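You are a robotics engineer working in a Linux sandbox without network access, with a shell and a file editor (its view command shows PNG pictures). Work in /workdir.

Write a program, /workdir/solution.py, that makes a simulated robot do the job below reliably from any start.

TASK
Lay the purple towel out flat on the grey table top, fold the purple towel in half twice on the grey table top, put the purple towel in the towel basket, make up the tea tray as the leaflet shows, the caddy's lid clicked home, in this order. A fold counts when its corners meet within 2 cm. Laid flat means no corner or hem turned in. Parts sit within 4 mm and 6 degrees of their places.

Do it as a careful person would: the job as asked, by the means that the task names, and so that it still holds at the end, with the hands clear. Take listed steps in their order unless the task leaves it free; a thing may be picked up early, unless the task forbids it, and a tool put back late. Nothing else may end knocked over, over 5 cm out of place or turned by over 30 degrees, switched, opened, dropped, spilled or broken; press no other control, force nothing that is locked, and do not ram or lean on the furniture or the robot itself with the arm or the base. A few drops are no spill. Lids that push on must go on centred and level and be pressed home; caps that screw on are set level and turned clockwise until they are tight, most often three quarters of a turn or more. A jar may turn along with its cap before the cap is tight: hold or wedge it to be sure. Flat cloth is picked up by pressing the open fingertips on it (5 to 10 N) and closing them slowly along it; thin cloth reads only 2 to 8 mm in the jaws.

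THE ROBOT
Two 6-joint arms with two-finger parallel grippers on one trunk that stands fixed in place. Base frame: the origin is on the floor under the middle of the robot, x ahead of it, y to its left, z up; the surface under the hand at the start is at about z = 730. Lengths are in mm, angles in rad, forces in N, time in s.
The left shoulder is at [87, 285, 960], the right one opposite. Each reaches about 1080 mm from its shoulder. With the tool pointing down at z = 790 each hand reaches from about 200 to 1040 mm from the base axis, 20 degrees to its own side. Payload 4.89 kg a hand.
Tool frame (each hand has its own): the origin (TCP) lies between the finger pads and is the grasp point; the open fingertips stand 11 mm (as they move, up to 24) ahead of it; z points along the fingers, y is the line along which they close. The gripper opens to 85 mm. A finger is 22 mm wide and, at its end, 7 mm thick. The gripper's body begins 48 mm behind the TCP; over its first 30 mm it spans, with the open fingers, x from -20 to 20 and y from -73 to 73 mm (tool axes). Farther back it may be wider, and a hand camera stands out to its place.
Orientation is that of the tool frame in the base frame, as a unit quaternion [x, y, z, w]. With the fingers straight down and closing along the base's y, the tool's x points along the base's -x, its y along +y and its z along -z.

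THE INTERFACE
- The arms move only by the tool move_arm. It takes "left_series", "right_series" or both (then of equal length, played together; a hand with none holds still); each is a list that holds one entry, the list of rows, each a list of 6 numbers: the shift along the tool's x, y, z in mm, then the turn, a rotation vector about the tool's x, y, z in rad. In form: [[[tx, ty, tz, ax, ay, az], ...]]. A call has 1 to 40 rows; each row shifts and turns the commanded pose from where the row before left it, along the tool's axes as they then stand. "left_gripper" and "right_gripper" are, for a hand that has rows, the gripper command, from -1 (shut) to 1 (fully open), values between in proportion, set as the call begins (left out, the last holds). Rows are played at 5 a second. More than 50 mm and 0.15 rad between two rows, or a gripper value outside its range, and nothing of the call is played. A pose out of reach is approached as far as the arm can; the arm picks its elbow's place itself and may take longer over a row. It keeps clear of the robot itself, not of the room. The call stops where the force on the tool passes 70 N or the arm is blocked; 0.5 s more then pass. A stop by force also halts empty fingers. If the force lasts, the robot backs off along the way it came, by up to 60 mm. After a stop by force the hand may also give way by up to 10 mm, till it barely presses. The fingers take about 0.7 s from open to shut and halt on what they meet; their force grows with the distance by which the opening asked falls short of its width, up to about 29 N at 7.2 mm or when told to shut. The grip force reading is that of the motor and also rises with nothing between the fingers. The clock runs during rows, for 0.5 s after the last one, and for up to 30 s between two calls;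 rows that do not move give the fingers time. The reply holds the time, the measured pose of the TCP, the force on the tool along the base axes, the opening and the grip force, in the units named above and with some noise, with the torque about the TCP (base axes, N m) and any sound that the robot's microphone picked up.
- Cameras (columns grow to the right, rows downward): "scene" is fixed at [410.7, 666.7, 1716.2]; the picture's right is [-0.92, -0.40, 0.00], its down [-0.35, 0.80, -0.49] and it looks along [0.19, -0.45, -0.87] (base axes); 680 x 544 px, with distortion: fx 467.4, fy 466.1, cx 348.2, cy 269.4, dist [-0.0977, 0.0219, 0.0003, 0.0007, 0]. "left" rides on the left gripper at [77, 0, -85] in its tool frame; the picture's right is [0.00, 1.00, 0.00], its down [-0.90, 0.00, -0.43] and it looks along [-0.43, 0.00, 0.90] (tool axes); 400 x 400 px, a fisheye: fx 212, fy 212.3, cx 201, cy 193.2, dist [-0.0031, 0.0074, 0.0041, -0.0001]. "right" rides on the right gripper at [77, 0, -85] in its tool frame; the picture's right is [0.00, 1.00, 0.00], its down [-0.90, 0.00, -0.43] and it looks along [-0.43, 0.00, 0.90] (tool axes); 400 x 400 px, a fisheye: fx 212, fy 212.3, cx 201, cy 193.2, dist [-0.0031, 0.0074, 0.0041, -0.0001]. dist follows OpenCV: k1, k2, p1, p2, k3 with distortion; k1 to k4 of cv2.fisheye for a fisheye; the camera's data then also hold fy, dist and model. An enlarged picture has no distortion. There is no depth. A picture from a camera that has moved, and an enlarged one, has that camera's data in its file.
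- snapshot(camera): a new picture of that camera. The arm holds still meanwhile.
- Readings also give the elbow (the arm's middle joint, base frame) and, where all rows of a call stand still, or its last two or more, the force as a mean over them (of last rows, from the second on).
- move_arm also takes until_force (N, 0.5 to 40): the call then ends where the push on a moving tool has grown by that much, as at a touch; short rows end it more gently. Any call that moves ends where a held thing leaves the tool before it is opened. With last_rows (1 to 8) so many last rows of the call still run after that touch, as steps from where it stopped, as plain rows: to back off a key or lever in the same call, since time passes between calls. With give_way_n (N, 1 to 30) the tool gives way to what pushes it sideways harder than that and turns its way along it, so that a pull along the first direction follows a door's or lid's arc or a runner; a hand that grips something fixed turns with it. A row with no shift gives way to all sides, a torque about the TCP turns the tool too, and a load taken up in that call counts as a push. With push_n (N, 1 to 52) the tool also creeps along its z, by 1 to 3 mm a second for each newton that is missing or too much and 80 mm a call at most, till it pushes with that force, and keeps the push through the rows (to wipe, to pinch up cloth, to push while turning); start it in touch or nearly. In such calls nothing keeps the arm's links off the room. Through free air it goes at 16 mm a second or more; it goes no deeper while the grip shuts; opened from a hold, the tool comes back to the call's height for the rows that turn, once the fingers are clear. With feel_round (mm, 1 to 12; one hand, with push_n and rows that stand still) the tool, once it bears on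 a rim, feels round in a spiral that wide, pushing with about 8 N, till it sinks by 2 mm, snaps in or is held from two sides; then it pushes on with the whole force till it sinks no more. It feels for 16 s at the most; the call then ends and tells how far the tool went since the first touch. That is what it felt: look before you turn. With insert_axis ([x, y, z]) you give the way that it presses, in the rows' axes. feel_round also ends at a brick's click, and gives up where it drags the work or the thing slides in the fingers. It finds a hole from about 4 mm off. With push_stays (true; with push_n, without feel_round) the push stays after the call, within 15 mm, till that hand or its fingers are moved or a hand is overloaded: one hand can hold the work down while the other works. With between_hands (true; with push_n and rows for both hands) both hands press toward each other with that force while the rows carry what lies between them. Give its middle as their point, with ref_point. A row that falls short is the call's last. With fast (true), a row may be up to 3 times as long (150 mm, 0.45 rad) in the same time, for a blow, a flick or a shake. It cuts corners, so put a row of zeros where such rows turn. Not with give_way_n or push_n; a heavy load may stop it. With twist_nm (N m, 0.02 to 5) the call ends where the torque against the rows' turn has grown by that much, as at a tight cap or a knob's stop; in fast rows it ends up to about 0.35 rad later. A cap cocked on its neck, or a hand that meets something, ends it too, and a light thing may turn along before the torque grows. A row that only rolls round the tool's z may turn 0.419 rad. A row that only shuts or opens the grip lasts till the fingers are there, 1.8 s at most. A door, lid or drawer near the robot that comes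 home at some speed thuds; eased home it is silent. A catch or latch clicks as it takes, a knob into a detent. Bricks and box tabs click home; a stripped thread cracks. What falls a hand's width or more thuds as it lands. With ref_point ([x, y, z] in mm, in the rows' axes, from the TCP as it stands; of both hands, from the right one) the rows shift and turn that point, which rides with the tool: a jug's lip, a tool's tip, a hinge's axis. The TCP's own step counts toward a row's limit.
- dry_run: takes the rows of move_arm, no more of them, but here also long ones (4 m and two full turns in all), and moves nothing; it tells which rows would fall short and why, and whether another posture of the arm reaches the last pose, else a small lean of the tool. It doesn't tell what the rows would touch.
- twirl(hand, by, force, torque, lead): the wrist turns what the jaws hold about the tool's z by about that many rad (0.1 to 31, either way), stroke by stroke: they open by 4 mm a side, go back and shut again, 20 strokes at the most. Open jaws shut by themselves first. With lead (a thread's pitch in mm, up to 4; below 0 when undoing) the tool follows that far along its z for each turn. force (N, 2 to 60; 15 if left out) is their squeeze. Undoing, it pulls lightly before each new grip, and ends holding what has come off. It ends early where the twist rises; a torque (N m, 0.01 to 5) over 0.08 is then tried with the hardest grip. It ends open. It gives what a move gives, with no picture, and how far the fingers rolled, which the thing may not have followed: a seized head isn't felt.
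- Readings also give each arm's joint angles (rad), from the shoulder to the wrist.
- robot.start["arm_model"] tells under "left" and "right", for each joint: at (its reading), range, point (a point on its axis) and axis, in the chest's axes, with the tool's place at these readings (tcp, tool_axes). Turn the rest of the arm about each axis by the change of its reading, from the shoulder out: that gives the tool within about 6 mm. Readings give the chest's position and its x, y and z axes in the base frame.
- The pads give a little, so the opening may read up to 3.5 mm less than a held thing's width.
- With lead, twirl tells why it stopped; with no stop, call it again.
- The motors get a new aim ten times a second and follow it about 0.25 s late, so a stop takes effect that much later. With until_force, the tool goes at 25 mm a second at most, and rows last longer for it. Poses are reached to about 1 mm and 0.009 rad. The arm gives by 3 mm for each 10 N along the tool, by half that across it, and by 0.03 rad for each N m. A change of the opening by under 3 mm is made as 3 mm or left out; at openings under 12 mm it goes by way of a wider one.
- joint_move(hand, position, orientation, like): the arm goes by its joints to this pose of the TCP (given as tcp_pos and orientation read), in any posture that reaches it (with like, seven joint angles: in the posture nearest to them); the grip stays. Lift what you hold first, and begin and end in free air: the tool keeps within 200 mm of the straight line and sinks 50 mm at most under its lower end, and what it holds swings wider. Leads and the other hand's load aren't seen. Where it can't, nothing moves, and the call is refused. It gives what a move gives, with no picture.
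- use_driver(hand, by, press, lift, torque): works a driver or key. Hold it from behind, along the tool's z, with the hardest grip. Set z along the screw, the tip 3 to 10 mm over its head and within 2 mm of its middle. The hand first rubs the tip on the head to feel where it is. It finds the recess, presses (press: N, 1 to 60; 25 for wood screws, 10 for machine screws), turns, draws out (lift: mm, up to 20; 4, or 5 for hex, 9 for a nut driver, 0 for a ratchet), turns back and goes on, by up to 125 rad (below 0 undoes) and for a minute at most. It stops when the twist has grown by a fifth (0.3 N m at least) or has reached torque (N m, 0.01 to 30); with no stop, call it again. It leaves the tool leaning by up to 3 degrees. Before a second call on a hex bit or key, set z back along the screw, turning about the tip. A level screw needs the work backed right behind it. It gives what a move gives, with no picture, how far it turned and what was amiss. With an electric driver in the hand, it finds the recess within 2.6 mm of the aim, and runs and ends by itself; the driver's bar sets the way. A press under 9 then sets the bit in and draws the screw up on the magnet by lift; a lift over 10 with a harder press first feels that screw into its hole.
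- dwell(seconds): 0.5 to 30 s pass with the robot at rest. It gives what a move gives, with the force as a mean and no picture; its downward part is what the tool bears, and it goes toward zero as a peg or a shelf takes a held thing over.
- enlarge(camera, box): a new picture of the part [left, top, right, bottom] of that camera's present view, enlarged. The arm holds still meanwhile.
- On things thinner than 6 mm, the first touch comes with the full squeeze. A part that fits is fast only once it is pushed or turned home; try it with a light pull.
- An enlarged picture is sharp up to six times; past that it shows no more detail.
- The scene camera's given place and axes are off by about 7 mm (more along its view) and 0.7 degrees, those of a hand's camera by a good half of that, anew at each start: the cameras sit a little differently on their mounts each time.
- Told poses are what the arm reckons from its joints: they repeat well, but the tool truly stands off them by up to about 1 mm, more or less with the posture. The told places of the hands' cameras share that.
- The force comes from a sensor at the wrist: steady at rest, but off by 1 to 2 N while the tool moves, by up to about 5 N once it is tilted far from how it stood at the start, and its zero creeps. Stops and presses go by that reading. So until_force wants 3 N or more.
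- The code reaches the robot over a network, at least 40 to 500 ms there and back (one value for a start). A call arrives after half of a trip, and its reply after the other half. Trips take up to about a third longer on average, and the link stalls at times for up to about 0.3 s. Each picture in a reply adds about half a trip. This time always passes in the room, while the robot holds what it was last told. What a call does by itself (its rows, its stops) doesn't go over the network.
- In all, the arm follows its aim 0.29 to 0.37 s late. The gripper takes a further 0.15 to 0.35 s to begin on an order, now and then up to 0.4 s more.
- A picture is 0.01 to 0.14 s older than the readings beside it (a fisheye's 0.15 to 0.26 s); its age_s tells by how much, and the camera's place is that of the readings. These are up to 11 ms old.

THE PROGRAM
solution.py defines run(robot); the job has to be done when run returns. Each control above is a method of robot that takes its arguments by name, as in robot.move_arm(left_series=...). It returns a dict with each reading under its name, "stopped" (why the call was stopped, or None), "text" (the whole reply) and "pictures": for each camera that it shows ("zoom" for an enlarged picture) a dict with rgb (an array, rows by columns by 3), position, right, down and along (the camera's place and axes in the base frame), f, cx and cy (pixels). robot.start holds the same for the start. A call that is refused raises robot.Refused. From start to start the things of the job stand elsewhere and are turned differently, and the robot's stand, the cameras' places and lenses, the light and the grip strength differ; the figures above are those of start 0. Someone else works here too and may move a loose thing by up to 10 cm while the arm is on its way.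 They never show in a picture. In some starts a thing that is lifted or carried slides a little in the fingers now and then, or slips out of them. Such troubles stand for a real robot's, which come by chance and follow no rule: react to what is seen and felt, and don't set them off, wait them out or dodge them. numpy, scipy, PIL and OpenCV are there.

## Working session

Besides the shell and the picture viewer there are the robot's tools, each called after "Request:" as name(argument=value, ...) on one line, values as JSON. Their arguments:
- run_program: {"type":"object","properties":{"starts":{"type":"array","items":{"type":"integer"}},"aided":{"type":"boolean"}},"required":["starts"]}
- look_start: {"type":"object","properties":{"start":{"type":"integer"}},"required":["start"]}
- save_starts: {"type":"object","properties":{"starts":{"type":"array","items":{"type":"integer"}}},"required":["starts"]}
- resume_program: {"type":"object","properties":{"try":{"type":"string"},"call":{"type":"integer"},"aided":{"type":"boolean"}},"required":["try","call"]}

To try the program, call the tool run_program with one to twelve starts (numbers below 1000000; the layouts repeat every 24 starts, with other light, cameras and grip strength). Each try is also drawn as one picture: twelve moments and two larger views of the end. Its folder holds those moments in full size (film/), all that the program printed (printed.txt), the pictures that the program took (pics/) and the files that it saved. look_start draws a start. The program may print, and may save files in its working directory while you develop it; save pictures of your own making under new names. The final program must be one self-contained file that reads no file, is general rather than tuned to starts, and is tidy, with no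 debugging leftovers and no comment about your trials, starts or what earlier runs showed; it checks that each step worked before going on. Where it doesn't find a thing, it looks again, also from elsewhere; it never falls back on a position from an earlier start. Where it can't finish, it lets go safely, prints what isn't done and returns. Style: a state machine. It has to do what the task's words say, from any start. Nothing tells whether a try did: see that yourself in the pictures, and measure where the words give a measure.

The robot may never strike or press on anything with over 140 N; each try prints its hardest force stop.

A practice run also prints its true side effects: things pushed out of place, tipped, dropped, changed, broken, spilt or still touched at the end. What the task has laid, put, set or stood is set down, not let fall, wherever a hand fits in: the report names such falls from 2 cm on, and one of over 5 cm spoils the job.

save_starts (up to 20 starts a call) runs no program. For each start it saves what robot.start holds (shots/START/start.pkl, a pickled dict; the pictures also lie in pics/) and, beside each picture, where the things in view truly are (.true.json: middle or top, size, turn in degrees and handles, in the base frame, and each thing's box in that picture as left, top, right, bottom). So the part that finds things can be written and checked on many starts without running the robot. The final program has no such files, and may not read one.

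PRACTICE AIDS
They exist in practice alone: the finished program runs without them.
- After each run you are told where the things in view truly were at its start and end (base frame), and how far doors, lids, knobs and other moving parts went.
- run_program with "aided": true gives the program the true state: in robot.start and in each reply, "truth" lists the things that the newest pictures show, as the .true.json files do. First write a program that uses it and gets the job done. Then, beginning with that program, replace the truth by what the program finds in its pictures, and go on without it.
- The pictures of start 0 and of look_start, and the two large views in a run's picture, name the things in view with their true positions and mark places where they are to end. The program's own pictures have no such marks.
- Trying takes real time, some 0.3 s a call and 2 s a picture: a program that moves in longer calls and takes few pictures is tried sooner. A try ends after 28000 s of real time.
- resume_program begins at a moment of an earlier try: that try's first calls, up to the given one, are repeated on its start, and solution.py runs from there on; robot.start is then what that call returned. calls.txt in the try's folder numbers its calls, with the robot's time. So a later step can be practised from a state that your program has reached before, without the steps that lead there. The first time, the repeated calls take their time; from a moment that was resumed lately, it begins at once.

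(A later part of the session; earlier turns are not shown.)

Request:
run_program(starts=[253,254,255,256,257,258,259,260,261,262,263,264], aided=true)

```text
start 253: the program ran to its end; ended at 523 s after 225 calls; force stops 0; side effects: none; picture: runs/072_start253/film.png
truly, at the start (base frame, mm): purple towel middle [667.0, 43.0, 750.0], its own corners [[571.0, 95.0, 733.0], [622.0, -22.0, 733.0], [641.0, -74.0, 735.0], [786.0, 151.0, 739.0]], 33% lying open; grey table top top [858.0, -30.0, 730.0], turned -90.0 degrees; chaki basket top [757.0, -280.0, 734.0], turned -173.0 degrees; lacquer tea tray middle [610.0, 300.0, 740.0], turned -100.0 degrees; clay teapot middle [928.0, 424.0, 762.0], turned -177.0 degrees; tea strainer middle [784.0, 221.0, 749.0], turned 95.0 degrees; clay teapot lid middle [903.0, 271.0, 744.0], turned -76.0 degrees; copper caddy middle [568.0, -224.0, 762.0], turned 77.0 degrees; inner caddy lid middle [588.0, -421.0, 739.0], turned -154.0 degrees; celadon cup middle [894.0, 0.0, 758.0], turned -154.0 degrees; celadon cup middle [872.0, 127.0, 758.0], turned -162.0 degrees; wrapped sweet middle [852.0, -96.0, 738.0], turned 122.0 degrees; outer caddy lid middle [703.0, -507.0, 745.0], turned -84.0 degrees; towel basket middle [757.0, -280.0, 744.0], turned -173.0 degrees
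truly, at the end (base frame, mm): purple towel middle [759.0, -277.0, 746.0], its own corners [[690.0, -357.0, 737.0], [687.0, -359.0, 744.0], [689.0, -356.0, 758.0], [705.0, -357.0, 737.0]], 26% lying open; grey table top top [858.0, -30.0, 730.0], turned -90.0 degrees; chaki basket top [757.0, -280.0, 734.0], turned -173.0 degrees; lacquer tea tray middle [611.0, 369.0, 740.0], turned -99.0 degrees; clay teapot middle [928.0, 424.0, 762.0], turned -177.0 degrees; tea strainer middle [782.0, 297.0, 749.0], turned 95.0 degrees; clay teapot lid middle [903.0, 271.0, 744.0], turned -76.0 degrees; copper caddy middle [568.0, -224.0, 762.0], turned 77.0 degrees; inner caddy lid middle [588.0, -421.0, 739.0], turned -154.0 degrees; celadon cup middle [704.0, 539.0, 758.0], turned -114.0 degrees; celadon cup middle [802.0, 478.0, 758.0], turned -131.0 degrees; wrapped sweet middle [844.0, 575.0, 738.0], turned 122.0 degrees; outer caddy lid middle [703.0, -507.0, 745.0], turned -84.0 degrees
Not done: teapot, strainer, teapot lid, caddy, inner lid, outer lid, cup, cup, sweet.

start 254: the program ran to its end; ended at 545 s after 236 calls; force stops 0; side effects: none; picture: runs/072_start254/film.png
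truly, at the start (base frame, mm): purple towel middle [680.0, 20.0, 749.0], its own corners [[588.0, 66.0, 733.0], [633.0, -39.0, 733.0], [658.0, -102.0, 738.0], [801.0, 130.0, 738.0]], 34% lying open; grey table top top [858.0, 20.0, 730.0], turned -90.0 degrees; chaki basket top [732.0, -281.0, 734.0], turned -94.0 degrees; lacquer tea tray middle [647.0, 299.0, 740.0], turned -86.0 degrees; clay teapot middle [944.0, 431.0, 762.0], turned -94.0 degrees; tea strainer middle [902.0, 167.0, 749.0], turned 145.0 degrees; clay teapot lid middle [855.0, 299.0, 744.0], turned 172.0 degrees; copper caddy middle [566.0, -146.0, 762.0], turned 71.0 degrees; inner caddy lid middle [540.0, -314.0, 739.0], turned -115.0 degrees; celadon cup middle [806.0, 211.0, 758.0], turned -98.0 degrees; celadon cup middle [841.0, -89.0, 758.0], turned -130.0 degrees; wrapped sweet middle [896.0, 46.0, 738.0], turned -79.0 degrees; outer caddy lid middle [559.0, -481.0, 745.0], turned -51.0 degrees; towel basket middle [732.0, -281.0, 744.0], turned -94.0 degrees
truly, at the end (base frame, mm): purple towel middle [735.0, -279.0, 746.0], its own corners [[650.0, -340.0, 737.0], [646.0, -344.0, 745.0], [654.0, -347.0, 762.0], [662.0, -344.0, 737.0]], 26% lying open; grey table top top [858.0, 20.0, 730.0], turned -90.0 degrees; chaki basket top [732.0, -281.0, 734.0], turned -94.0 degrees; lacquer tea tray middle [646.0, 360.0, 740.0], turned -86.0 degrees; clay teapot middle [944.0, 431.0, 762.0], turned -94.0 degrees; tea strainer middle [810.0, 394.0, 749.0], turned 166.0 degrees; clay teapot lid middle [855.0, 299.0, 744.0], turned 172.0 degrees; copper caddy middle [550.0, -226.0, 762.0], turned 60.0 degrees; inner caddy lid middle [540.0, -314.0, 739.0], turned -115.0 degrees; celadon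 cup middle [748.0, 534.0, 758.0], turned -79.0 degrees; celadon cup middle [849.0, 513.0, 758.0], turned -80.0 degrees; wrapped sweet middle [630.0, 591.0, 738.0], turned -78.0 degrees; outer caddy lid middle [559.0, -481.0, 745.0], turned -51.0 degrees
Not done: teapot, strainer, teapot lid, caddy, inner lid, outer lid, cup, cup, sweet.

start 255: the program ran to its end; ended at 527 s after 236 calls; force stops 0; side effects: none; picture: runs/072_start255/film.png
truly, at the start (base frame, mm): purple towel middle [630.0, -30.0, 749.0], its own corners [[538.0, 16.0, 733.0], [583.0, -89.0, 733.0], [608.0, -152.0, 738.0], [751.0, 80.0, 738.0]], 34% lying open; grey table top top [808.0, -30.0, 730.0], turned -90.0 degrees; chaki basket top [734.0, -364.0, 734.0], turned -86.0 degrees; lacquer tea tray middle [559.0, 310.0, 740.0], turned -99.0 degrees; clay teapot middle [817.0, 458.0, 762.0], turned -179.0 degrees; tea strainer middle [835.0, 76.0, 749.0], turned 29.0 degrees; clay teapot lid middle [963.0, 244.0, 744.0], turned 16.0 degrees; copper caddy middle [452.0, -132.0, 762.0], turned -86.0 degrees; inner caddy lid middle [554.0, -203.0, 739.0], turned 149.0 degrees; celadon cup middle [612.0, 122.0, 758.0], turned 31.0 degrees; celadon cup middle [790.0, 244.0, 758.0], turned 21.0 degrees; wrapped sweet middle [664.0, -198.0, 738.0], turned -19.0 degrees; outer caddy lid middle [563.0, -485.0, 745.0], turned -133.0 degrees; towel basket middle [734.0, -364.0, 744.0], turned -86.0 degrees
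truly, at the end (base frame, mm): purple towel middle [740.0, -364.0, 747.0], its own corners [[660.0, -431.0, 739.0], [660.0, -433.0, 746.0], [668.0, -443.0, 754.0], [670.0, -435.0, 737.0]], 26% lying open; grey table top top [808.0, -30.0, 730.0], turned -90.0 degrees; chaki basket top [734.0, -364.0, 734.0], turned -86.0 degrees; lacquer tea tray middle [559.0, 310.0, 740.0], turned -99.0 degrees; clay teapot middle [817.0, 458.0, 762.0], turned -179.0 degrees; tea strainer middle [880.0, 163.0, 749.0], turned 39.0 degrees; clay teapot lid middle [963.0, 244.0, 744.0], turned 16.0 degrees; copper caddy middle [501.0, -298.0, 762.0], turned -87.0 degrees; inner caddy lid middle [720.0, 363.0, 739.0], turned -160.0 degrees; celadon cup middle [699.0, 204.0, 758.0], turned 41.0 degrees; celadon cup middle [790.0, 244.0, 758.0], turned 21.0 degrees; wrapped sweet middle [881.0, 324.0, 738.0], turned -20.0 degrees; outer caddy lid middle [563.0, -485.0, 745.0], turned -133.0 degrees
Not done: teapot, strainer, teapot lid, caddy, inner lid, outer lid, cup, cup, sweet.

start 256: the program ran to its end; ended at 568 s after 250 calls; force stops 0; side effects: none; picture: runs/072_start256/film.png
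truly, at the start (base frame, mm): purple towel middle [730.0, 70.0, 749.0], its own corners [[638.0, 116.0, 733.0], [683.0, 11.0, 733.0], [708.0, -52.0, 738.0], [851.0, 180.0, 738.0]], 34% lying open; grey table top top [908.0, 70.0, 730.0], turned -90.0 degrees; chaki basket top [832.0, -266.0, 734.0], turned 176.0 degrees; lacquer tea tray middle [694.0, 457.0, 740.0], turned -103.0 degrees; clay teapot middle [991.0, 541.0, 762.0], turned 178.0 degrees; tea strainer middle [912.0, 262.0, 749.0], turned -177.0 degrees; clay teapot lid middle [1065.0, 277.0, 744.0], turned -19.0 degrees; copper caddy middle [659.0, -287.0, 762.0], turned -125.0 degrees; inner caddy lid middle [588.0, 97.0, 739.0], turned -56.0 degrees; celadon cup middle [905.0, 115.0, 758.0], turned -178.0 degrees; celadon cup middle [813.0, 251.0, 758.0], turned 174.0 degrees; wrapped sweet middle [954.0, 16.0, 738.0], turned -71.0 degrees; outer caddy lid middle [657.0, -427.0, 745.0], turned 70.0 degrees
truly, at the end (base frame, mm): purple towel middle [838.0, -266.0, 746.0], its own corners [[750.0, -332.0, 737.0], [746.0, -328.0, 746.0], [761.0, -331.0, 761.0], [757.0, -320.0, 737.0]], 27% lying open; grey table top top [908.0, 70.0, 730.0], turned -90.0 degrees; chaki basket top [832.0, -266.0, 734.0], turned 176.0 degrees; lacquer tea tray middle [694.0, 457.0, 740.0], turned -103.0 degrees; clay teapot middle [991.0, 541.0, 762.0], turned 178.0 degrees; tea strainer middle [863.0, 362.0, 749.0], turned -177.0 degrees; clay teapot lid middle [1065.0, 277.0, 744.0], turned -19.0 degrees; copper caddy middle [659.0, -287.0, 762.0], turned -125.0 degrees; inner caddy lid middle [601.0, -198.0, 739.0], turned -76.0 degrees; celadon cup middle [820.0, 642.0, 758.0], turned -138.0 degrees;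 celadon cup middle [862.0, 461.0, 758.0], turned -175.0 degrees; wrapped sweet middle [962.0, 303.0, 738.0], turned -71.0 degrees; outer caddy lid middle [657.0, -427.0, 745.0], turned 70.0 degrees
Not done: teapot, strainer, teapot lid, caddy, inner lid, outer lid, cup, cup, sweet.

start 257: the program ran to its end; ended at 522 s after 219 calls; force stops 0; side effects: none; picture: runs/072_start257/film.png
truly, at the start (base frame, mm): purple towel middle [683.0, 85.0, 750.0], its own corners [[591.0, 130.0, 734.0], [637.0, 24.0, 733.0], [657.0, -40.0, 735.0], [801.0, 196.0, 737.0]], 35% lying open; grey table top top [858.0, 70.0, 730.0], turned -90.0 degrees; chaki basket top [756.0, -315.0, 734.0], turned -68.0 degrees; lacquer tea tray middle [611.0, 453.0, 740.0], turned 100.0 degrees; clay teapot middle [924.0, 448.0, 762.0], turned -174.0 degrees; tea strainer middle [935.0, -36.0, 749.0], turned -124.0 degrees; clay teapot lid middle [881.0, 242.0, 744.0], turned 150.0 degrees; copper caddy middle [567.0, -113.0, 762.0], turned -172.0 degrees; inner caddy lid middle [816.0, -57.0, 739.0], turned 71.0 degrees; celadon cup middle [782.0, 365.0, 758.0], turned 133.0 degrees; celadon cup middle [675.0, 196.0, 758.0], turned 58.0 degrees; wrapped sweet middle [920.0, 155.0, 738.0], turned -9.0 degrees; outer caddy lid middle [543.0, -296.0, 745.0], turned -83.0 degrees; towel basket middle [756.0, -315.0, 744.0], turned -68.0 degrees
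truly, at the end (base frame, mm): purple towel middle [757.0, -321.0, 746.0], its own corners [[663.0, -270.0, 737.0], [661.0, -266.0, 743.0], [673.0, -263.0, 758.0], [667.0, -285.0, 737.0]], 26% lying open; grey table top top [858.0, 70.0, 730.0], turned -90.0 degrees; chaki basket top [756.0, -315.0, 734.0], turned -68.0 degrees; lacquer tea tray middle [611.0, 453.0, 740.0], turned 100.0 degrees; clay teapot middle [924.0, 448.0, 762.0], turned -174.0 degrees; tea strainer middle [935.0, -36.0, 749.0], turned -124.0 degrees; clay teapot lid middle [809.0, 503.0, 745.0], turned 170.0 degrees; copper caddy middle [567.0, -113.0, 762.0], turned -172.0 degrees; inner caddy lid middle [532.0, -198.0, 739.0], turned 71.0 degrees; celadon cup middle [782.0, 365.0, 758.0], turned 133.0 degrees; celadon cup middle [932.0, 303.0, 758.0], turned 146.0 degrees; wrapped sweet middle [672.0, -139.0, 738.0], turned -8.0 degrees; outer caddy lid middle [543.0, -296.0, 745.0], turned -83.0 degrees
Not done: teapot, strainer, teapot lid, caddy, inner lid, outer lid, cup, cup, sweet.

start 258: the program ran to its end; ended at 681 s after 291 calls; force stops 0; side effects: none; picture: runs/072_start258/film.png
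truly, at the start (base frame, mm): purple towel middle [635.0, 7.0, 750.0], its own corners [[542.0, 54.0, 733.0], [580.0, -61.0, 733.0], [611.0, -112.0, 737.0], [753.0, 111.0, 738.0]], 30% lying open; grey table top top [808.0, -30.0, 730.0], turned -90.0 degrees; chaki basket top [807.0, -325.0, 734.0], turned 110.0 degrees; lacquer tea tray middle [561.0, 337.0, 740.0], turned -92.0 degrees; clay teapot middle [841.0, 436.0, 762.0], turned -118.0 degrees; tea strainer middle [736.0, 225.0, 749.0], turned 24.0 degrees; clay teapot lid middle [932.0, 240.0, 744.0], turned -100.0 degrees; copper caddy middle [610.0, -447.0, 762.0], turned -4.0 degrees; inner caddy lid middle [611.0, -555.0, 739.0], turned 28.0 degrees; celadon cup middle [852.0, 114.0, 758.0], turned -69.0 degrees; celadon cup middle [878.0, -118.0, 758.0], turned 14.0 degrees; wrapped sweet middle [858.0, 15.0, 738.0], turned 174.0 degrees; outer caddy lid middle [526.0, -185.0, 745.0], turned 109.0 degrees; towel basket middle [807.0, -325.0, 744.0], turned 110.0 degrees
truly, at the end (base frame, mm): purple towel middle [804.0, -327.0, 746.0], its own corners [[711.0, -277.0, 737.0], [708.0, -276.0, 744.0], [713.0, -276.0, 760.0], [714.0, -290.0, 737.0]], 26% lying open; grey table top top [808.0, -30.0, 730.0], turned -90.0 degrees; chaki basket top [807.0, -325.0, 734.0], turned 110.0 degrees; lacquer tea tray middle [561.0, 337.0, 740.0], turned -92.0 degrees; clay teapot middle [841.0, 436.0, 762.0], turned -118.0 degrees; tea strainer middle [735.0, 252.0, 749.0], turned 23.0 degrees; clay teapot lid middle [932.0, 240.0, 744.0], turned -100.0 degrees; copper caddy middle [610.0, -447.0, 762.0], turned -4.0 degrees; inner caddy lid middle [611.0, -555.0, 739.0], turned 28.0 degrees; celadon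 cup middle [834.0, 293.0, 758.0], turned -59.0 degrees; celadon cup middle [878.0, -118.0, 758.0], turned 14.0 degrees; wrapped sweet middle [515.0, -304.0, 738.0], turned 174.0 degrees; outer caddy lid middle [734.0, 373.0, 745.0], turned 163.0 degrees
Trouble in 'make_room': stopped in row 13 (left hand): the held thing left the tool; the commanded pose is now the measured one.
Planning anew: the sweet is turned otherwise than was thought.
Trouble in 'make_room': stopped in row 6 (left hand): the held thing left the tool; the commanded pose is now the measured one.
Not done: teapot, strainer, teapot lid, caddy, inner lid, outer lid, cup, cup, sweet.

start 259: the program ran to its end; ended at 586 s after 274 calls; force stops 0; side effects: none; picture: runs/072_start259/film.png
truly, at the start (base frame, mm): purple towel middle [734.0, 128.0, 750.0], its own corners [[633.0, 157.0, 733.0], [696.0, 59.0, 733.0], [738.0, -3.0, 733.0], [831.0, 257.0, 738.0]], 37% lying open; grey table top top [908.0, 70.0, 730.0], turned -90.0 degrees; chaki basket top [807.0, -300.0, 734.0], turned -64.0 degrees; lacquer tea tray middle [684.0, 488.0, 740.0], turned 86.0 degrees; clay teapot middle [968.0, 476.0, 762.0], turned -114.0 degrees; tea strainer middle [859.0, 313.0, 749.0], turned -28.0 degrees; clay teapot lid middle [956.0, 302.0, 744.0], turned -11.0 degrees; copper caddy middle [555.0, -107.0, 762.0], turned 114.0 degrees; inner caddy lid middle [660.0, -81.0, 739.0], turned -42.0 degrees; celadon cup middle [918.0, -48.0, 758.0], turned 13.0 degrees; celadon cup middle [910.0, 158.0, 758.0], turned -70.0 degrees; wrapped sweet middle [826.0, -54.0, 738.0], turned 38.0 degrees; outer caddy lid middle [602.0, -312.0, 745.0], turned 128.0 degrees; towel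 basket middle [807.0, -300.0, 744.0], turned -64.0 degrees
truly, at the end (base frame, mm): purple towel middle [806.0, -304.0, 746.0], its own corners [[707.0, -260.0, 737.0], [707.0, -259.0, 745.0], [707.0, -265.0, 759.0], [714.0, -271.0, 737.0]], 26% lying open; grey table top top [908.0, 70.0, 730.0], turned -90.0 degrees; chaki basket top [807.0, -300.0, 734.0], turned -64.0 degrees; lacquer tea tray middle [684.0, 488.0, 740.0], turned 86.0 degrees; clay teapot middle [968.0, 476.0, 762.0], turned -114.0 degrees; tea strainer middle [839.0, 338.0, 749.0], turned -40.0 degrees; clay teapot lid middle [956.0, 302.0, 744.0], turned -11.0 degrees; copper caddy middle [681.0, 300.0, 762.0], turned 143.0 degrees; inner caddy lid middle [579.0, 299.0, 739.0], turned -12.0 degrees; celadon cup middle [600.0, -221.0, 758.0], turned 4.0 degrees; celadon cup middle [839.0, 440.0, 758.0], turned -40.0 degrees; wrapped sweet middle [979.0, -161.0, 738.0], turned 38.0 degrees; outer caddy lid middle [602.0, -312.0, 745.0], turned 128.0 degrees
Trouble in 'make_room': the fingers met something on the way to the sweet.
Not done: teapot, strainer, teapot lid, caddy, inner lid, outer lid, cup, cup, sweet.

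start 260: the program ran to its end; ended at 650 s after 281 calls; force stops 0; side effects: none; picture: runs/072_start260/film.png
truly, at the start (base frame, mm): purple towel middle [667.0, 140.0, 750.0], its own corners [[571.0, 178.0, 734.0], [628.0, 77.0, 733.0], [641.0, 22.0, 737.0], [775.0, 261.0, 738.0]], 33% lying open; grey table top top [858.0, 70.0, 730.0], turned -90.0 degrees; chaki basket top [754.0, -297.0, 734.0], turned -87.0 degrees; lacquer tea tray middle [599.0, 419.0, 740.0], turned -97.0 degrees; clay teapot middle [865.0, 537.0, 762.0], turned 54.0 degrees; tea strainer middle [905.0, 348.0, 749.0], turned 17.0 degrees; clay teapot lid middle [946.0, 204.0, 744.0], turned -127.0 degrees; copper caddy middle [534.0, 32.0, 762.0], turned -106.0 degrees; inner caddy lid middle [539.0, -306.0, 739.0], turned -121.0 degrees; celadon cup middle [996.0, 338.0, 758.0], turned 179.0 degrees; celadon cup middle [850.0, -119.0, 758.0], turned 93.0 degrees; wrapped sweet middle [856.0, 108.0, 738.0], turned -73.0 degrees; outer caddy lid middle [650.0, -465.0, 745.0], turned 102.0 degrees; towel basket middle [754.0, -297.0, 744.0], turned -87.0 degrees
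truly, at the end (base frame, mm): purple towel middle [761.0, -296.0, 746.0], its own corners [[682.0, -371.0, 737.0], [676.0, -368.0, 745.0], [686.0, -366.0, 760.0], [696.0, -371.0, 737.0]], 26% lying open; grey table top top [858.0, 70.0, 730.0], turned -90.0 degrees; chaki basket top [754.0, -297.0, 734.0], turned -87.0 degrees; lacquer tea tray middle [599.0, 419.0, 740.0], turned -97.0 degrees; clay teapot middle [865.0, 537.0, 762.0], turned 54.0 degrees; tea strainer middle [905.0, 348.0, 749.0], turned 17.0 degrees; clay teapot lid middle [946.0, 204.0, 744.0], turned -127.0 degrees; copper caddy middle [768.0, 360.0, 762.0], turned -76.0 degrees; inner caddy lid middle [539.0, -306.0, 739.0], turned -121.0 degrees; celadon cup middle [996.0, 338.0, 758.0], turned 179.0 degrees; celadon cup middle [866.0, 262.0, 758.0], turned 113.0 degrees; wrapped sweet middle [727.0, 662.0, 738.0], turned -72.0 degrees; outer caddy lid middle [546.0, -414.0, 745.0], turned 142.0 degrees
Trouble in 'make_room': the sweet is not properly between the fingers.
Trouble in 'make_room': stopped in row 2 (left hand): the held thing left the tool; the commanded pose is now the measured one.
Not done: teapot, strainer, teapot lid, caddy, inner lid, outer lid, cup, cup, sweet.

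start 261: the program ran to its end; ended at 485 s after 215 calls; force stops 0; side effects: none; picture: runs/072_start261/film.png
truly, at the start (base frame, mm): purple towel middle [676.0, 28.0, 748.0], its own corners [[593.0, 69.0, 733.0], [619.0, -22.0, 733.0], [629.0, -77.0, 735.0], [806.0, 113.0, 737.0]], 35% lying open; grey table top top [858.0, 20.0, 730.0], turned -90.0 degrees; chaki basket top [829.0, -357.0, 734.0], turned 19.0 degrees; lacquer tea tray middle [683.0, 387.0, 740.0], turned 84.0 degrees; clay teapot middle [873.0, 443.0, 762.0], turned 14.0 degrees; tea strainer middle [930.0, 99.0, 749.0], turned 135.0 degrees; clay teapot lid middle [830.0, 187.0, 744.0], turned -67.0 degrees; copper caddy middle [546.0, 11.0, 762.0], turned 92.0 degrees; inner caddy lid middle [575.0, -184.0, 739.0], turned -60.0 degrees; celadon cup middle [921.0, -136.0, 758.0], turned -60.0 degrees; celadon cup middle [607.0, 136.0, 758.0], turned 16.0 degrees; wrapped sweet middle [702.0, -166.0, 738.0], turned -95.0 degrees; outer caddy lid middle [635.0, -451.0, 745.0], turned 146.0 degrees; towel basket middle [829.0, -357.0, 744.0], turned 19.0 degrees
truly, at the end (base frame, mm): purple towel middle [831.0, -361.0, 746.0], its own corners [[742.0, -304.0, 737.0], [739.0, -301.0, 744.0], [741.0, -305.0, 760.0], [743.0, -322.0, 737.0]], 26% lying open; grey table top top [858.0, 20.0, 730.0], turned -90.0 degrees; chaki basket top [829.0, -357.0, 734.0], turned 19.0 degrees; lacquer tea tray middle [683.0, 387.0, 740.0], turned 84.0 degrees; clay teapot middle [873.0, 443.0, 762.0], turned 14.0 degrees; tea strainer middle [930.0, 99.0, 749.0], turned 135.0 degrees; clay teapot lid middle [843.0, 314.0, 745.0], turned -67.0 degrees; copper caddy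 middle [542.0, 573.0, 762.0], turned 142.0 degrees; inner caddy lid middle [575.0, -184.0, 739.0], turned -60.0 degrees; celadon cup middle [921.0, -136.0, 758.0], turned -60.0 degrees; celadon cup middle [924.0, 254.0, 758.0], turned 76.0 degrees; wrapped sweet middle [584.0, -289.0, 738.0], turned -95.0 degrees; outer caddy lid middle [635.0, -451.0, 745.0], turned 146.0 degrees
Not done: teapot, strainer, teapot lid, caddy, inner lid, outer lid, cup, cup, sweet.

start 262: the program ran to its end; ended at 763 s after 306 calls; force stops 0; side effects: none; picture: runs/072_start262/film.png
truly, at the start (base frame, mm): purple towel middle [736.0, 167.0, 750.0], its own corners [[647.0, 222.0, 734.0], [686.0, 111.0, 733.0], [697.0, 49.0, 736.0], [868.0, 253.0, 738.0]], 35% lying open; grey table top top [908.0, 120.0, 730.0], turned -90.0 degrees; chaki basket top [864.0, -251.0, 734.0], turned -84.0 degrees; lacquer tea tray middle [645.0, 475.0, 740.0], turned 104.0 degrees; clay teapot middle [936.0, 499.0, 762.0], turned 110.0 degrees; tea strainer middle [957.0, 371.0, 749.0], turned -105.0 degrees; clay teapot lid middle [920.0, 169.0, 744.0], turned -36.0 degrees; copper caddy middle [616.0, -86.0, 762.0], turned 8.0 degrees; inner caddy lid middle [723.0, -84.0, 739.0], turned 85.0 degrees; celadon cup middle [958.0, 74.0, 758.0], turned -173.0 degrees; celadon cup middle [800.0, 273.0, 758.0], turned -50.0 degrees; wrapped sweet middle [885.0, -45.0, 738.0], turned -7.0 degrees; outer caddy lid middle [650.0, -249.0, 745.0], turned -122.0 degrees; towel basket middle [864.0, -251.0, 744.0], turned -84.0 degrees
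truly, at the end (base frame, mm): purple towel middle [868.0, -250.0, 746.0], its own corners [[796.0, -329.0, 737.0], [790.0, -329.0, 744.0], [797.0, -325.0, 759.0], [810.0, -328.0, 737.0]], 26% lying open; grey table top top [908.0, 120.0, 730.0], turned -90.0 degrees; chaki basket top [864.0, -251.0, 734.0], turned -84.0 degrees; lacquer tea tray middle [645.0, 475.0, 740.0], turned 104.0 degrees; clay teapot middle [936.0, 499.0, 762.0], turned 110.0 degrees; tea strainer middle [957.0, 371.0, 749.0], turned -105.0 degrees; clay teapot lid middle [818.0, 587.0, 745.0], turned 3.0 degrees; copper caddy middle [819.0, 448.0, 762.0], turned 89.0 degrees; inner caddy lid middle [576.0, -193.0, 739.0], turned 85.0 degrees; celadon cup middle [778.0, 707.0, 758.0], turned -123.0 degrees; celadon cup middle [838.0, 346.0, 758.0], turned 36.0 degrees; wrapped sweet middle [617.0, 706.0, 738.0], turned -7.0 degrees; outer caddy lid middle [650.0, -249.0, 745.0], turned -122.0 degrees
Trouble in 'make_room': stopped in row 10 (left hand): the held thing left the tool; the commanded pose is now the measured one.
Not done: teapot, strainer, teapot lid, caddy, inner lid, outer lid, cup, cup, sweet.

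start 263: the program ran to its end; ended at 530 s after 235 calls; force stops 0; side effects: none; picture: runs/072_start263/film.png
truly, at the start (base frame, mm): purple towel middle [730.0, 120.0, 749.0], its own corners [[638.0, 166.0, 733.0], [683.0, 61.0, 733.0], [708.0, -2.0, 738.0], [851.0, 230.0, 738.0]], 34% lying open; grey table top top [908.0, 120.0, 730.0], turned -90.0 degrees; chaki basket top [855.0, -184.0, 734.0], turned 98.0 degrees; lacquer tea tray middle [663.0, 445.0, 740.0], turned -90.0 degrees; clay teapot middle [936.0, 548.0, 762.0], turned 32.0 degrees; tea strainer middle [706.0, 258.0, 749.0], turned 107.0 degrees; clay teapot lid middle [901.0, 372.0, 744.0], turned -30.0 degrees; copper caddy middle [599.0, -279.0, 762.0], turned 121.0 degrees; inner caddy lid middle [660.0, -73.0, 739.0], turned 6.0 degrees; celadon cup middle [979.0, 119.0, 758.0], turned 75.0 degrees; celadon cup middle [896.0, 17.0, 758.0], turned 102.0 degrees; wrapped sweet middle [890.0, 174.0, 738.0], turned 95.0 degrees; outer caddy lid middle [642.0, -162.0, 745.0], turned -13.0 degrees; towel basket middle [855.0, -184.0, 744.0], turned 98.0 degrees
truly, at the end (base frame, mm): purple towel middle [854.0, -184.0, 746.0], its own corners [[786.0, -267.0, 737.0], [781.0, -268.0, 742.0], [782.0, -264.0, 760.0], [797.0, -257.0, 737.0]], 26% lying open; grey table top top [908.0, 120.0, 730.0], turned -90.0 degrees; chaki basket top [855.0, -184.0, 734.0], turned 98.0 degrees; lacquer tea tray middle [663.0, 445.0, 740.0], turned -90.0 degrees; clay teapot middle [984.0, 513.0, 762.0], turned 35.0 degrees; tea strainer middle [840.0, 466.0, 749.0], turned 117.0 degrees; clay teapot lid middle [901.0, 372.0, 744.0], turned -30.0 degrees; copper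 caddy middle [599.0, -279.0, 762.0], turned 121.0 degrees; inner caddy lid middle [679.0, -314.0, 739.0], turned -14.0 degrees; celadon cup middle [979.0, 119.0, 758.0], turned 75.0 degrees; celadon cup middle [821.0, 566.0, 758.0], turned 132.0 degrees; wrapped sweet middle [778.0, 687.0, 738.0], turned 95.0 degrees; outer caddy lid middle [642.0, -162.0, 745.0], turned -13.0 degrees
Not done: teapot, strainer, teapot lid, caddy, inner lid, outer lid, cup, cup, sweet.

start 264: the program ran to its end; ended at 566 s after 247 calls; force stops 0; side effects: none; picture: runs/072_start264/film.png
truly, at the start (base frame, mm): purple towel middle [640.0, 118.0, 750.0], its own corners [[547.0, 155.0, 733.0], [594.0, 54.0, 733.0], [617.0, -7.0, 737.0], [751.0, 234.0, 737.0]], 33% lying open; grey table top top [808.0, 120.0, 730.0], turned -90.0 degrees; chaki basket top [744.0, -138.0, 734.0], turned -80.0 degrees; lacquer tea tray middle [549.0, 460.0, 740.0], turned -88.0 degrees; clay teapot middle [832.0, 549.0, 762.0], turned -153.0 degrees; tea strainer middle [750.0, 355.0, 749.0], turned 81.0 degrees; clay teapot lid middle [857.0, 325.0, 744.0], turned 142.0 degrees; copper caddy middle [562.0, -104.0, 762.0], turned 134.0 degrees; inner caddy lid middle [529.0, -214.0, 739.0], turned -130.0 degrees; celadon cup middle [875.0, 202.0, 758.0], turned 117.0 degrees; celadon cup middle [608.0, 270.0, 758.0], turned -65.0 degrees; wrapped sweet middle [497.0, 12.0, 738.0], turned -25.0 degrees; outer caddy lid middle [499.0, -420.0, 745.0], turned -76.0 degrees; towel basket middle [744.0, -138.0, 744.0], turned -80.0 degrees
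truly, at the end (base frame, mm): purple towel middle [744.0, -141.0, 746.0], its own corners [[662.0, -74.0, 738.0], [656.0, -75.0, 746.0], [657.0, -85.0, 760.0], [665.0, -83.0, 737.0]], 26% lying open; grey table top top [808.0, 120.0, 730.0], turned -90.0 degrees; chaki basket top [744.0, -138.0, 734.0], turned -80.0 degrees; lacquer tea tray middle [549.0, 500.0, 740.0], turned -88.0 degrees; clay teapot middle [832.0, 549.0, 762.0], turned -153.0 degrees; tea strainer middle [734.0, 446.0, 749.0], turned 90.0 degrees; clay teapot lid middle [854.0, 407.0, 745.0], turned 151.0 degrees; copper caddy middle [562.0, -104.0, 762.0], turned 134.0 degrees; inner caddy lid middle [529.0, -214.0, 739.0], turned -130.0 degrees; celadon cup middle [875.0, 202.0, 758.0], turned 117.0 degrees; celadon cup middle [875.0, 307.0, 758.0], turned -65.0 degrees; wrapped sweet middle [493.0, -313.0, 738.0], turned -25.0 degrees; outer caddy lid middle [499.0, -420.0, 745.0], turned -76.0 degrees
Not done: teapot, strainer, teapot lid, caddy, inner lid, outer lid, cup, cup, sweet.
```

```bash
cd /workdir/tmp; for s in 254 256 258 260 262 264 253 255 257 259 261 263; do python3 fs.py 072_start$s | grep -v " mean " | grep -v turn_pad; done; python3 fs.py '072_*' | grep mean;  grep -h "ASTRAY\|TROUBLE" ../runs/072_*/log.txt | cut -c1-250
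```

```text
72_start254 flat rot 0 sides [315. 314. 313. 311.]
      fold_first ok FL-NL [11.  5.] FR-NR [-4.  9.] max 12
      fold_second ok FL [11.  6.] FR [3. 6.] NR [ 8. -6.] spread 13 z [ 3. 10. 17. 31.]
      stow ok FL [ 2. 12.] FR [-2. 16.] NR [-4.  7.] spread 16 z [ 7.  7. 15. 32.]
72_start256 flat rot -0 sides [316. 310. 314. 310.]
      fold_first ok FL-NL [-8.  1.] FR-NR [-8.  7.] max 11
      fold_second ok FL [-10.  -0.] FR [-9.  1.] NR [ -5. -18.] spread 19 z [ 3.  4. 19. 30.]
      stow ok FL [-13.   5.] FR [-10.  10.] NR [-10.  -6.] spread 15 z [ 7.  7. 16. 31.]
72_start258 flat rot -0 sides [317. 315. 307. 310.]
      fold_first ok FL-NL [3. 7.] FR-NR [-12.  14.] max 18
      fold_second ok FL [1. 7.] FR [-1.  8.] NR [10.  4.] spread 12 z [ 3.  7. 16. 30.]
      stow ok FL [ 1. 13.] FR [-2. 15.] NR [ 3. 14.] spread 15 z [ 7.  7. 14. 30.]
72_start260 flat rot -2 sides [317. 315. 310. 316.]
72_start260 flat rot -1 sides [317. 316. 309. 311.]
      fold_first ok FL-NL [7. 3.] FR-NR [-10.  10.] max 14
      fold_second ok FL [6. 4.] FR [ 7. 11.] NR [14. -3.] spread 15 z [ 3. 10. 19. 30.]
      stow ok FL [-1. 14.] FR [ 2. 20.] NR [ 5. 10.] spread 20 z [ 7.  7. 15. 30.]
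72_start262 flat rot -0 sides [317. 314. 313. 315.]
72_start262 flat rot 1 sides [317. 313. 311. 311.]
      fold_first ok FL-NL [11.  5.] FR-NR [-13.  10.] max 16
      fold_second ok FL [11.  6.] FR [6. 9.] NR [15. -2.] spread 15 z [ 3.  9. 16. 27.]
      stow ok FL [-1. 14.] FR [-0. 20.] NR [ 3. 13.] spread 20 z [ 7.  7. 14. 29.]
72_start264 flat rot -1 sides [318. 314. 311. 317.]
72_start264 flat rot -2 sides [313. 313. 314. 314.]
72_start264 flat rot 0 sides [316. 316. 314. 314.]
      fold_first ok FL-NL [8. 3.] FR-NR [-7.  6.] max 9
      fold_second ok FL [8. 3.] FR [2. 4.] NR [ 9. -9.] spread 15 z [ 3.  9. 16. 30.]
      stow ok FL [-2.  9.] FR [-8.  9.] NR [-8. -1.] spread 12 z [ 7.  8. 16. 30.]
72_start253 flat rot -1 sides [316. 317. 308. 308.]
      fold_first ok FL-NL [11.  9.] FR-NR [-11.  12.] max 16
      fold_second ok FL [ 9. 10.] FR [ 5. 11.] NR [14.  5.] spread 15 z [ 3.  9. 17. 29.]
      stow ok FL [ 1. 15.] FR [-1. 18.] NR [ 2. 16.] spread 18 z [ 7.  7. 14. 28.]
72_start255 flat rot -3 sides [317. 313. 302. 312.]
72_start255 flat rot 0 sides [314. 314. 307. 310.]
      fold_first ok FL-NL [14.  5.] FR-NR [5. 7.] max 15
      fold_second ok FL [15.  6.] FR [9. 5.] NR [ 3. -7.] spread 18 z [ 3. 10. 17. 23.]
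      stow ok FL [ 4. 10.] FR [ 2. 10.] NR [-8.  2.] spread 14 z [ 7.  9. 16. 24.]
72_start257 flat rot 0 sides [318. 311. 299. 312.]
72_start257 flat rot -0 sides [315. 315. 315. 310.]
      fold_first ok FL-NL [6. 9.] FR-NR [-16.  14.] max 21
      fold_second ok FL [5. 9.] FR [ 1. 12.] NR [20. 11.] spread 22 z [ 3.  8. 18. 29.]
      stow ok FL [ 0. 16.] FR [-1. 20.] NR [12. 20.] spread 23 z [ 7.  7. 13. 28.]
72_start259 flat rot 1 sides [317. 314. 305. 311.]
72_start259 flat rot 0 sides [314. 312. 314. 308.]
      fold_first ok FL-NL [4. 8.] FR-NR [-5.  7.] max 9
      fold_second ok FL [3. 8.] FR [-1.  8.] NR [ 4. -1.] spread 10 z [ 3.  9. 16. 27.]
      stow ok FL [-2. 13.] FR [-2. 14.] NR [-4.  8.] spread 14 z [ 7.  7. 15. 29.]
72_start261 flat rot -0 sides [316. 315. 307. 309.]
      fold_first ok FL-NL [11. 11.] FR-NR [-11.  16.] max 19
      fold_second ok FL [10. 12.] FR [ 5. 11.] NR [14.  6.] spread 16 z [ 3.  7. 15. 30.]
      stow ok FL [ 3. 18.] FR [ 1. 21.] NR [ 2. 17.] spread 21 z [ 7.  7. 14. 30.]
72_start263 flat rot -1 sides [318. 310. 305. 314.]
72_start263 flat rot -0 sides [313. 311. 309. 310.]
72_start263 flat rot 0 sides [314. 313. 309. 307.]
      fold_first ok FL-NL [-3.  7.] FR-NR [-10.   9.] max 13
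      fold_second ok FL [-3.  7.] FR [-5.  8.] NR [2. 4.] spread 9 z [ 3.  8. 17. 30.]
      stow ok FL [-9. 12.] FR [-9. 17.] NR [-5. 16.] spread 19 z [ 7.  7. 12. 30.]
fold_first 12 mean [ 6.  6. -9. 10.] sd [6. 3. 5. 3.]
fold_second 12 mean [ 5.  7.  2.  8.  9. -1.] sd [7. 3. 5. 3. 7. 8.]
turn_pad 12 mean [ 5.  6.  2.  7.  9. -3.] sd [6. 3. 5. 3. 7. 8.]
stow 12 mean [-1. 13. -2. 16. -1. 10.] sd [5. 3. 4. 4. 6. 7.]
  * TROUBLE make_room stopped in row 13 (left hand): the held thing left the tool; the commanded pose is now the measured one 
  * TROUBLE make_room stopped in row 6 (left hand): the held thing left the tool; the commanded pose is now the measured one 
  * TROUBLE make_room the fingers met something on the way to the sweet 
  * TROUBLE make_room the sweet is not properly between the fingers 
  * TROUBLE make_room stopped in row 2 (left hand): the held thing left the tool; the commanded pose is now the measured one 
  * TROUBLE make_room stopped in row 10 (left hand): the held thing left the tool; the commanded pose is now the measured one 
```

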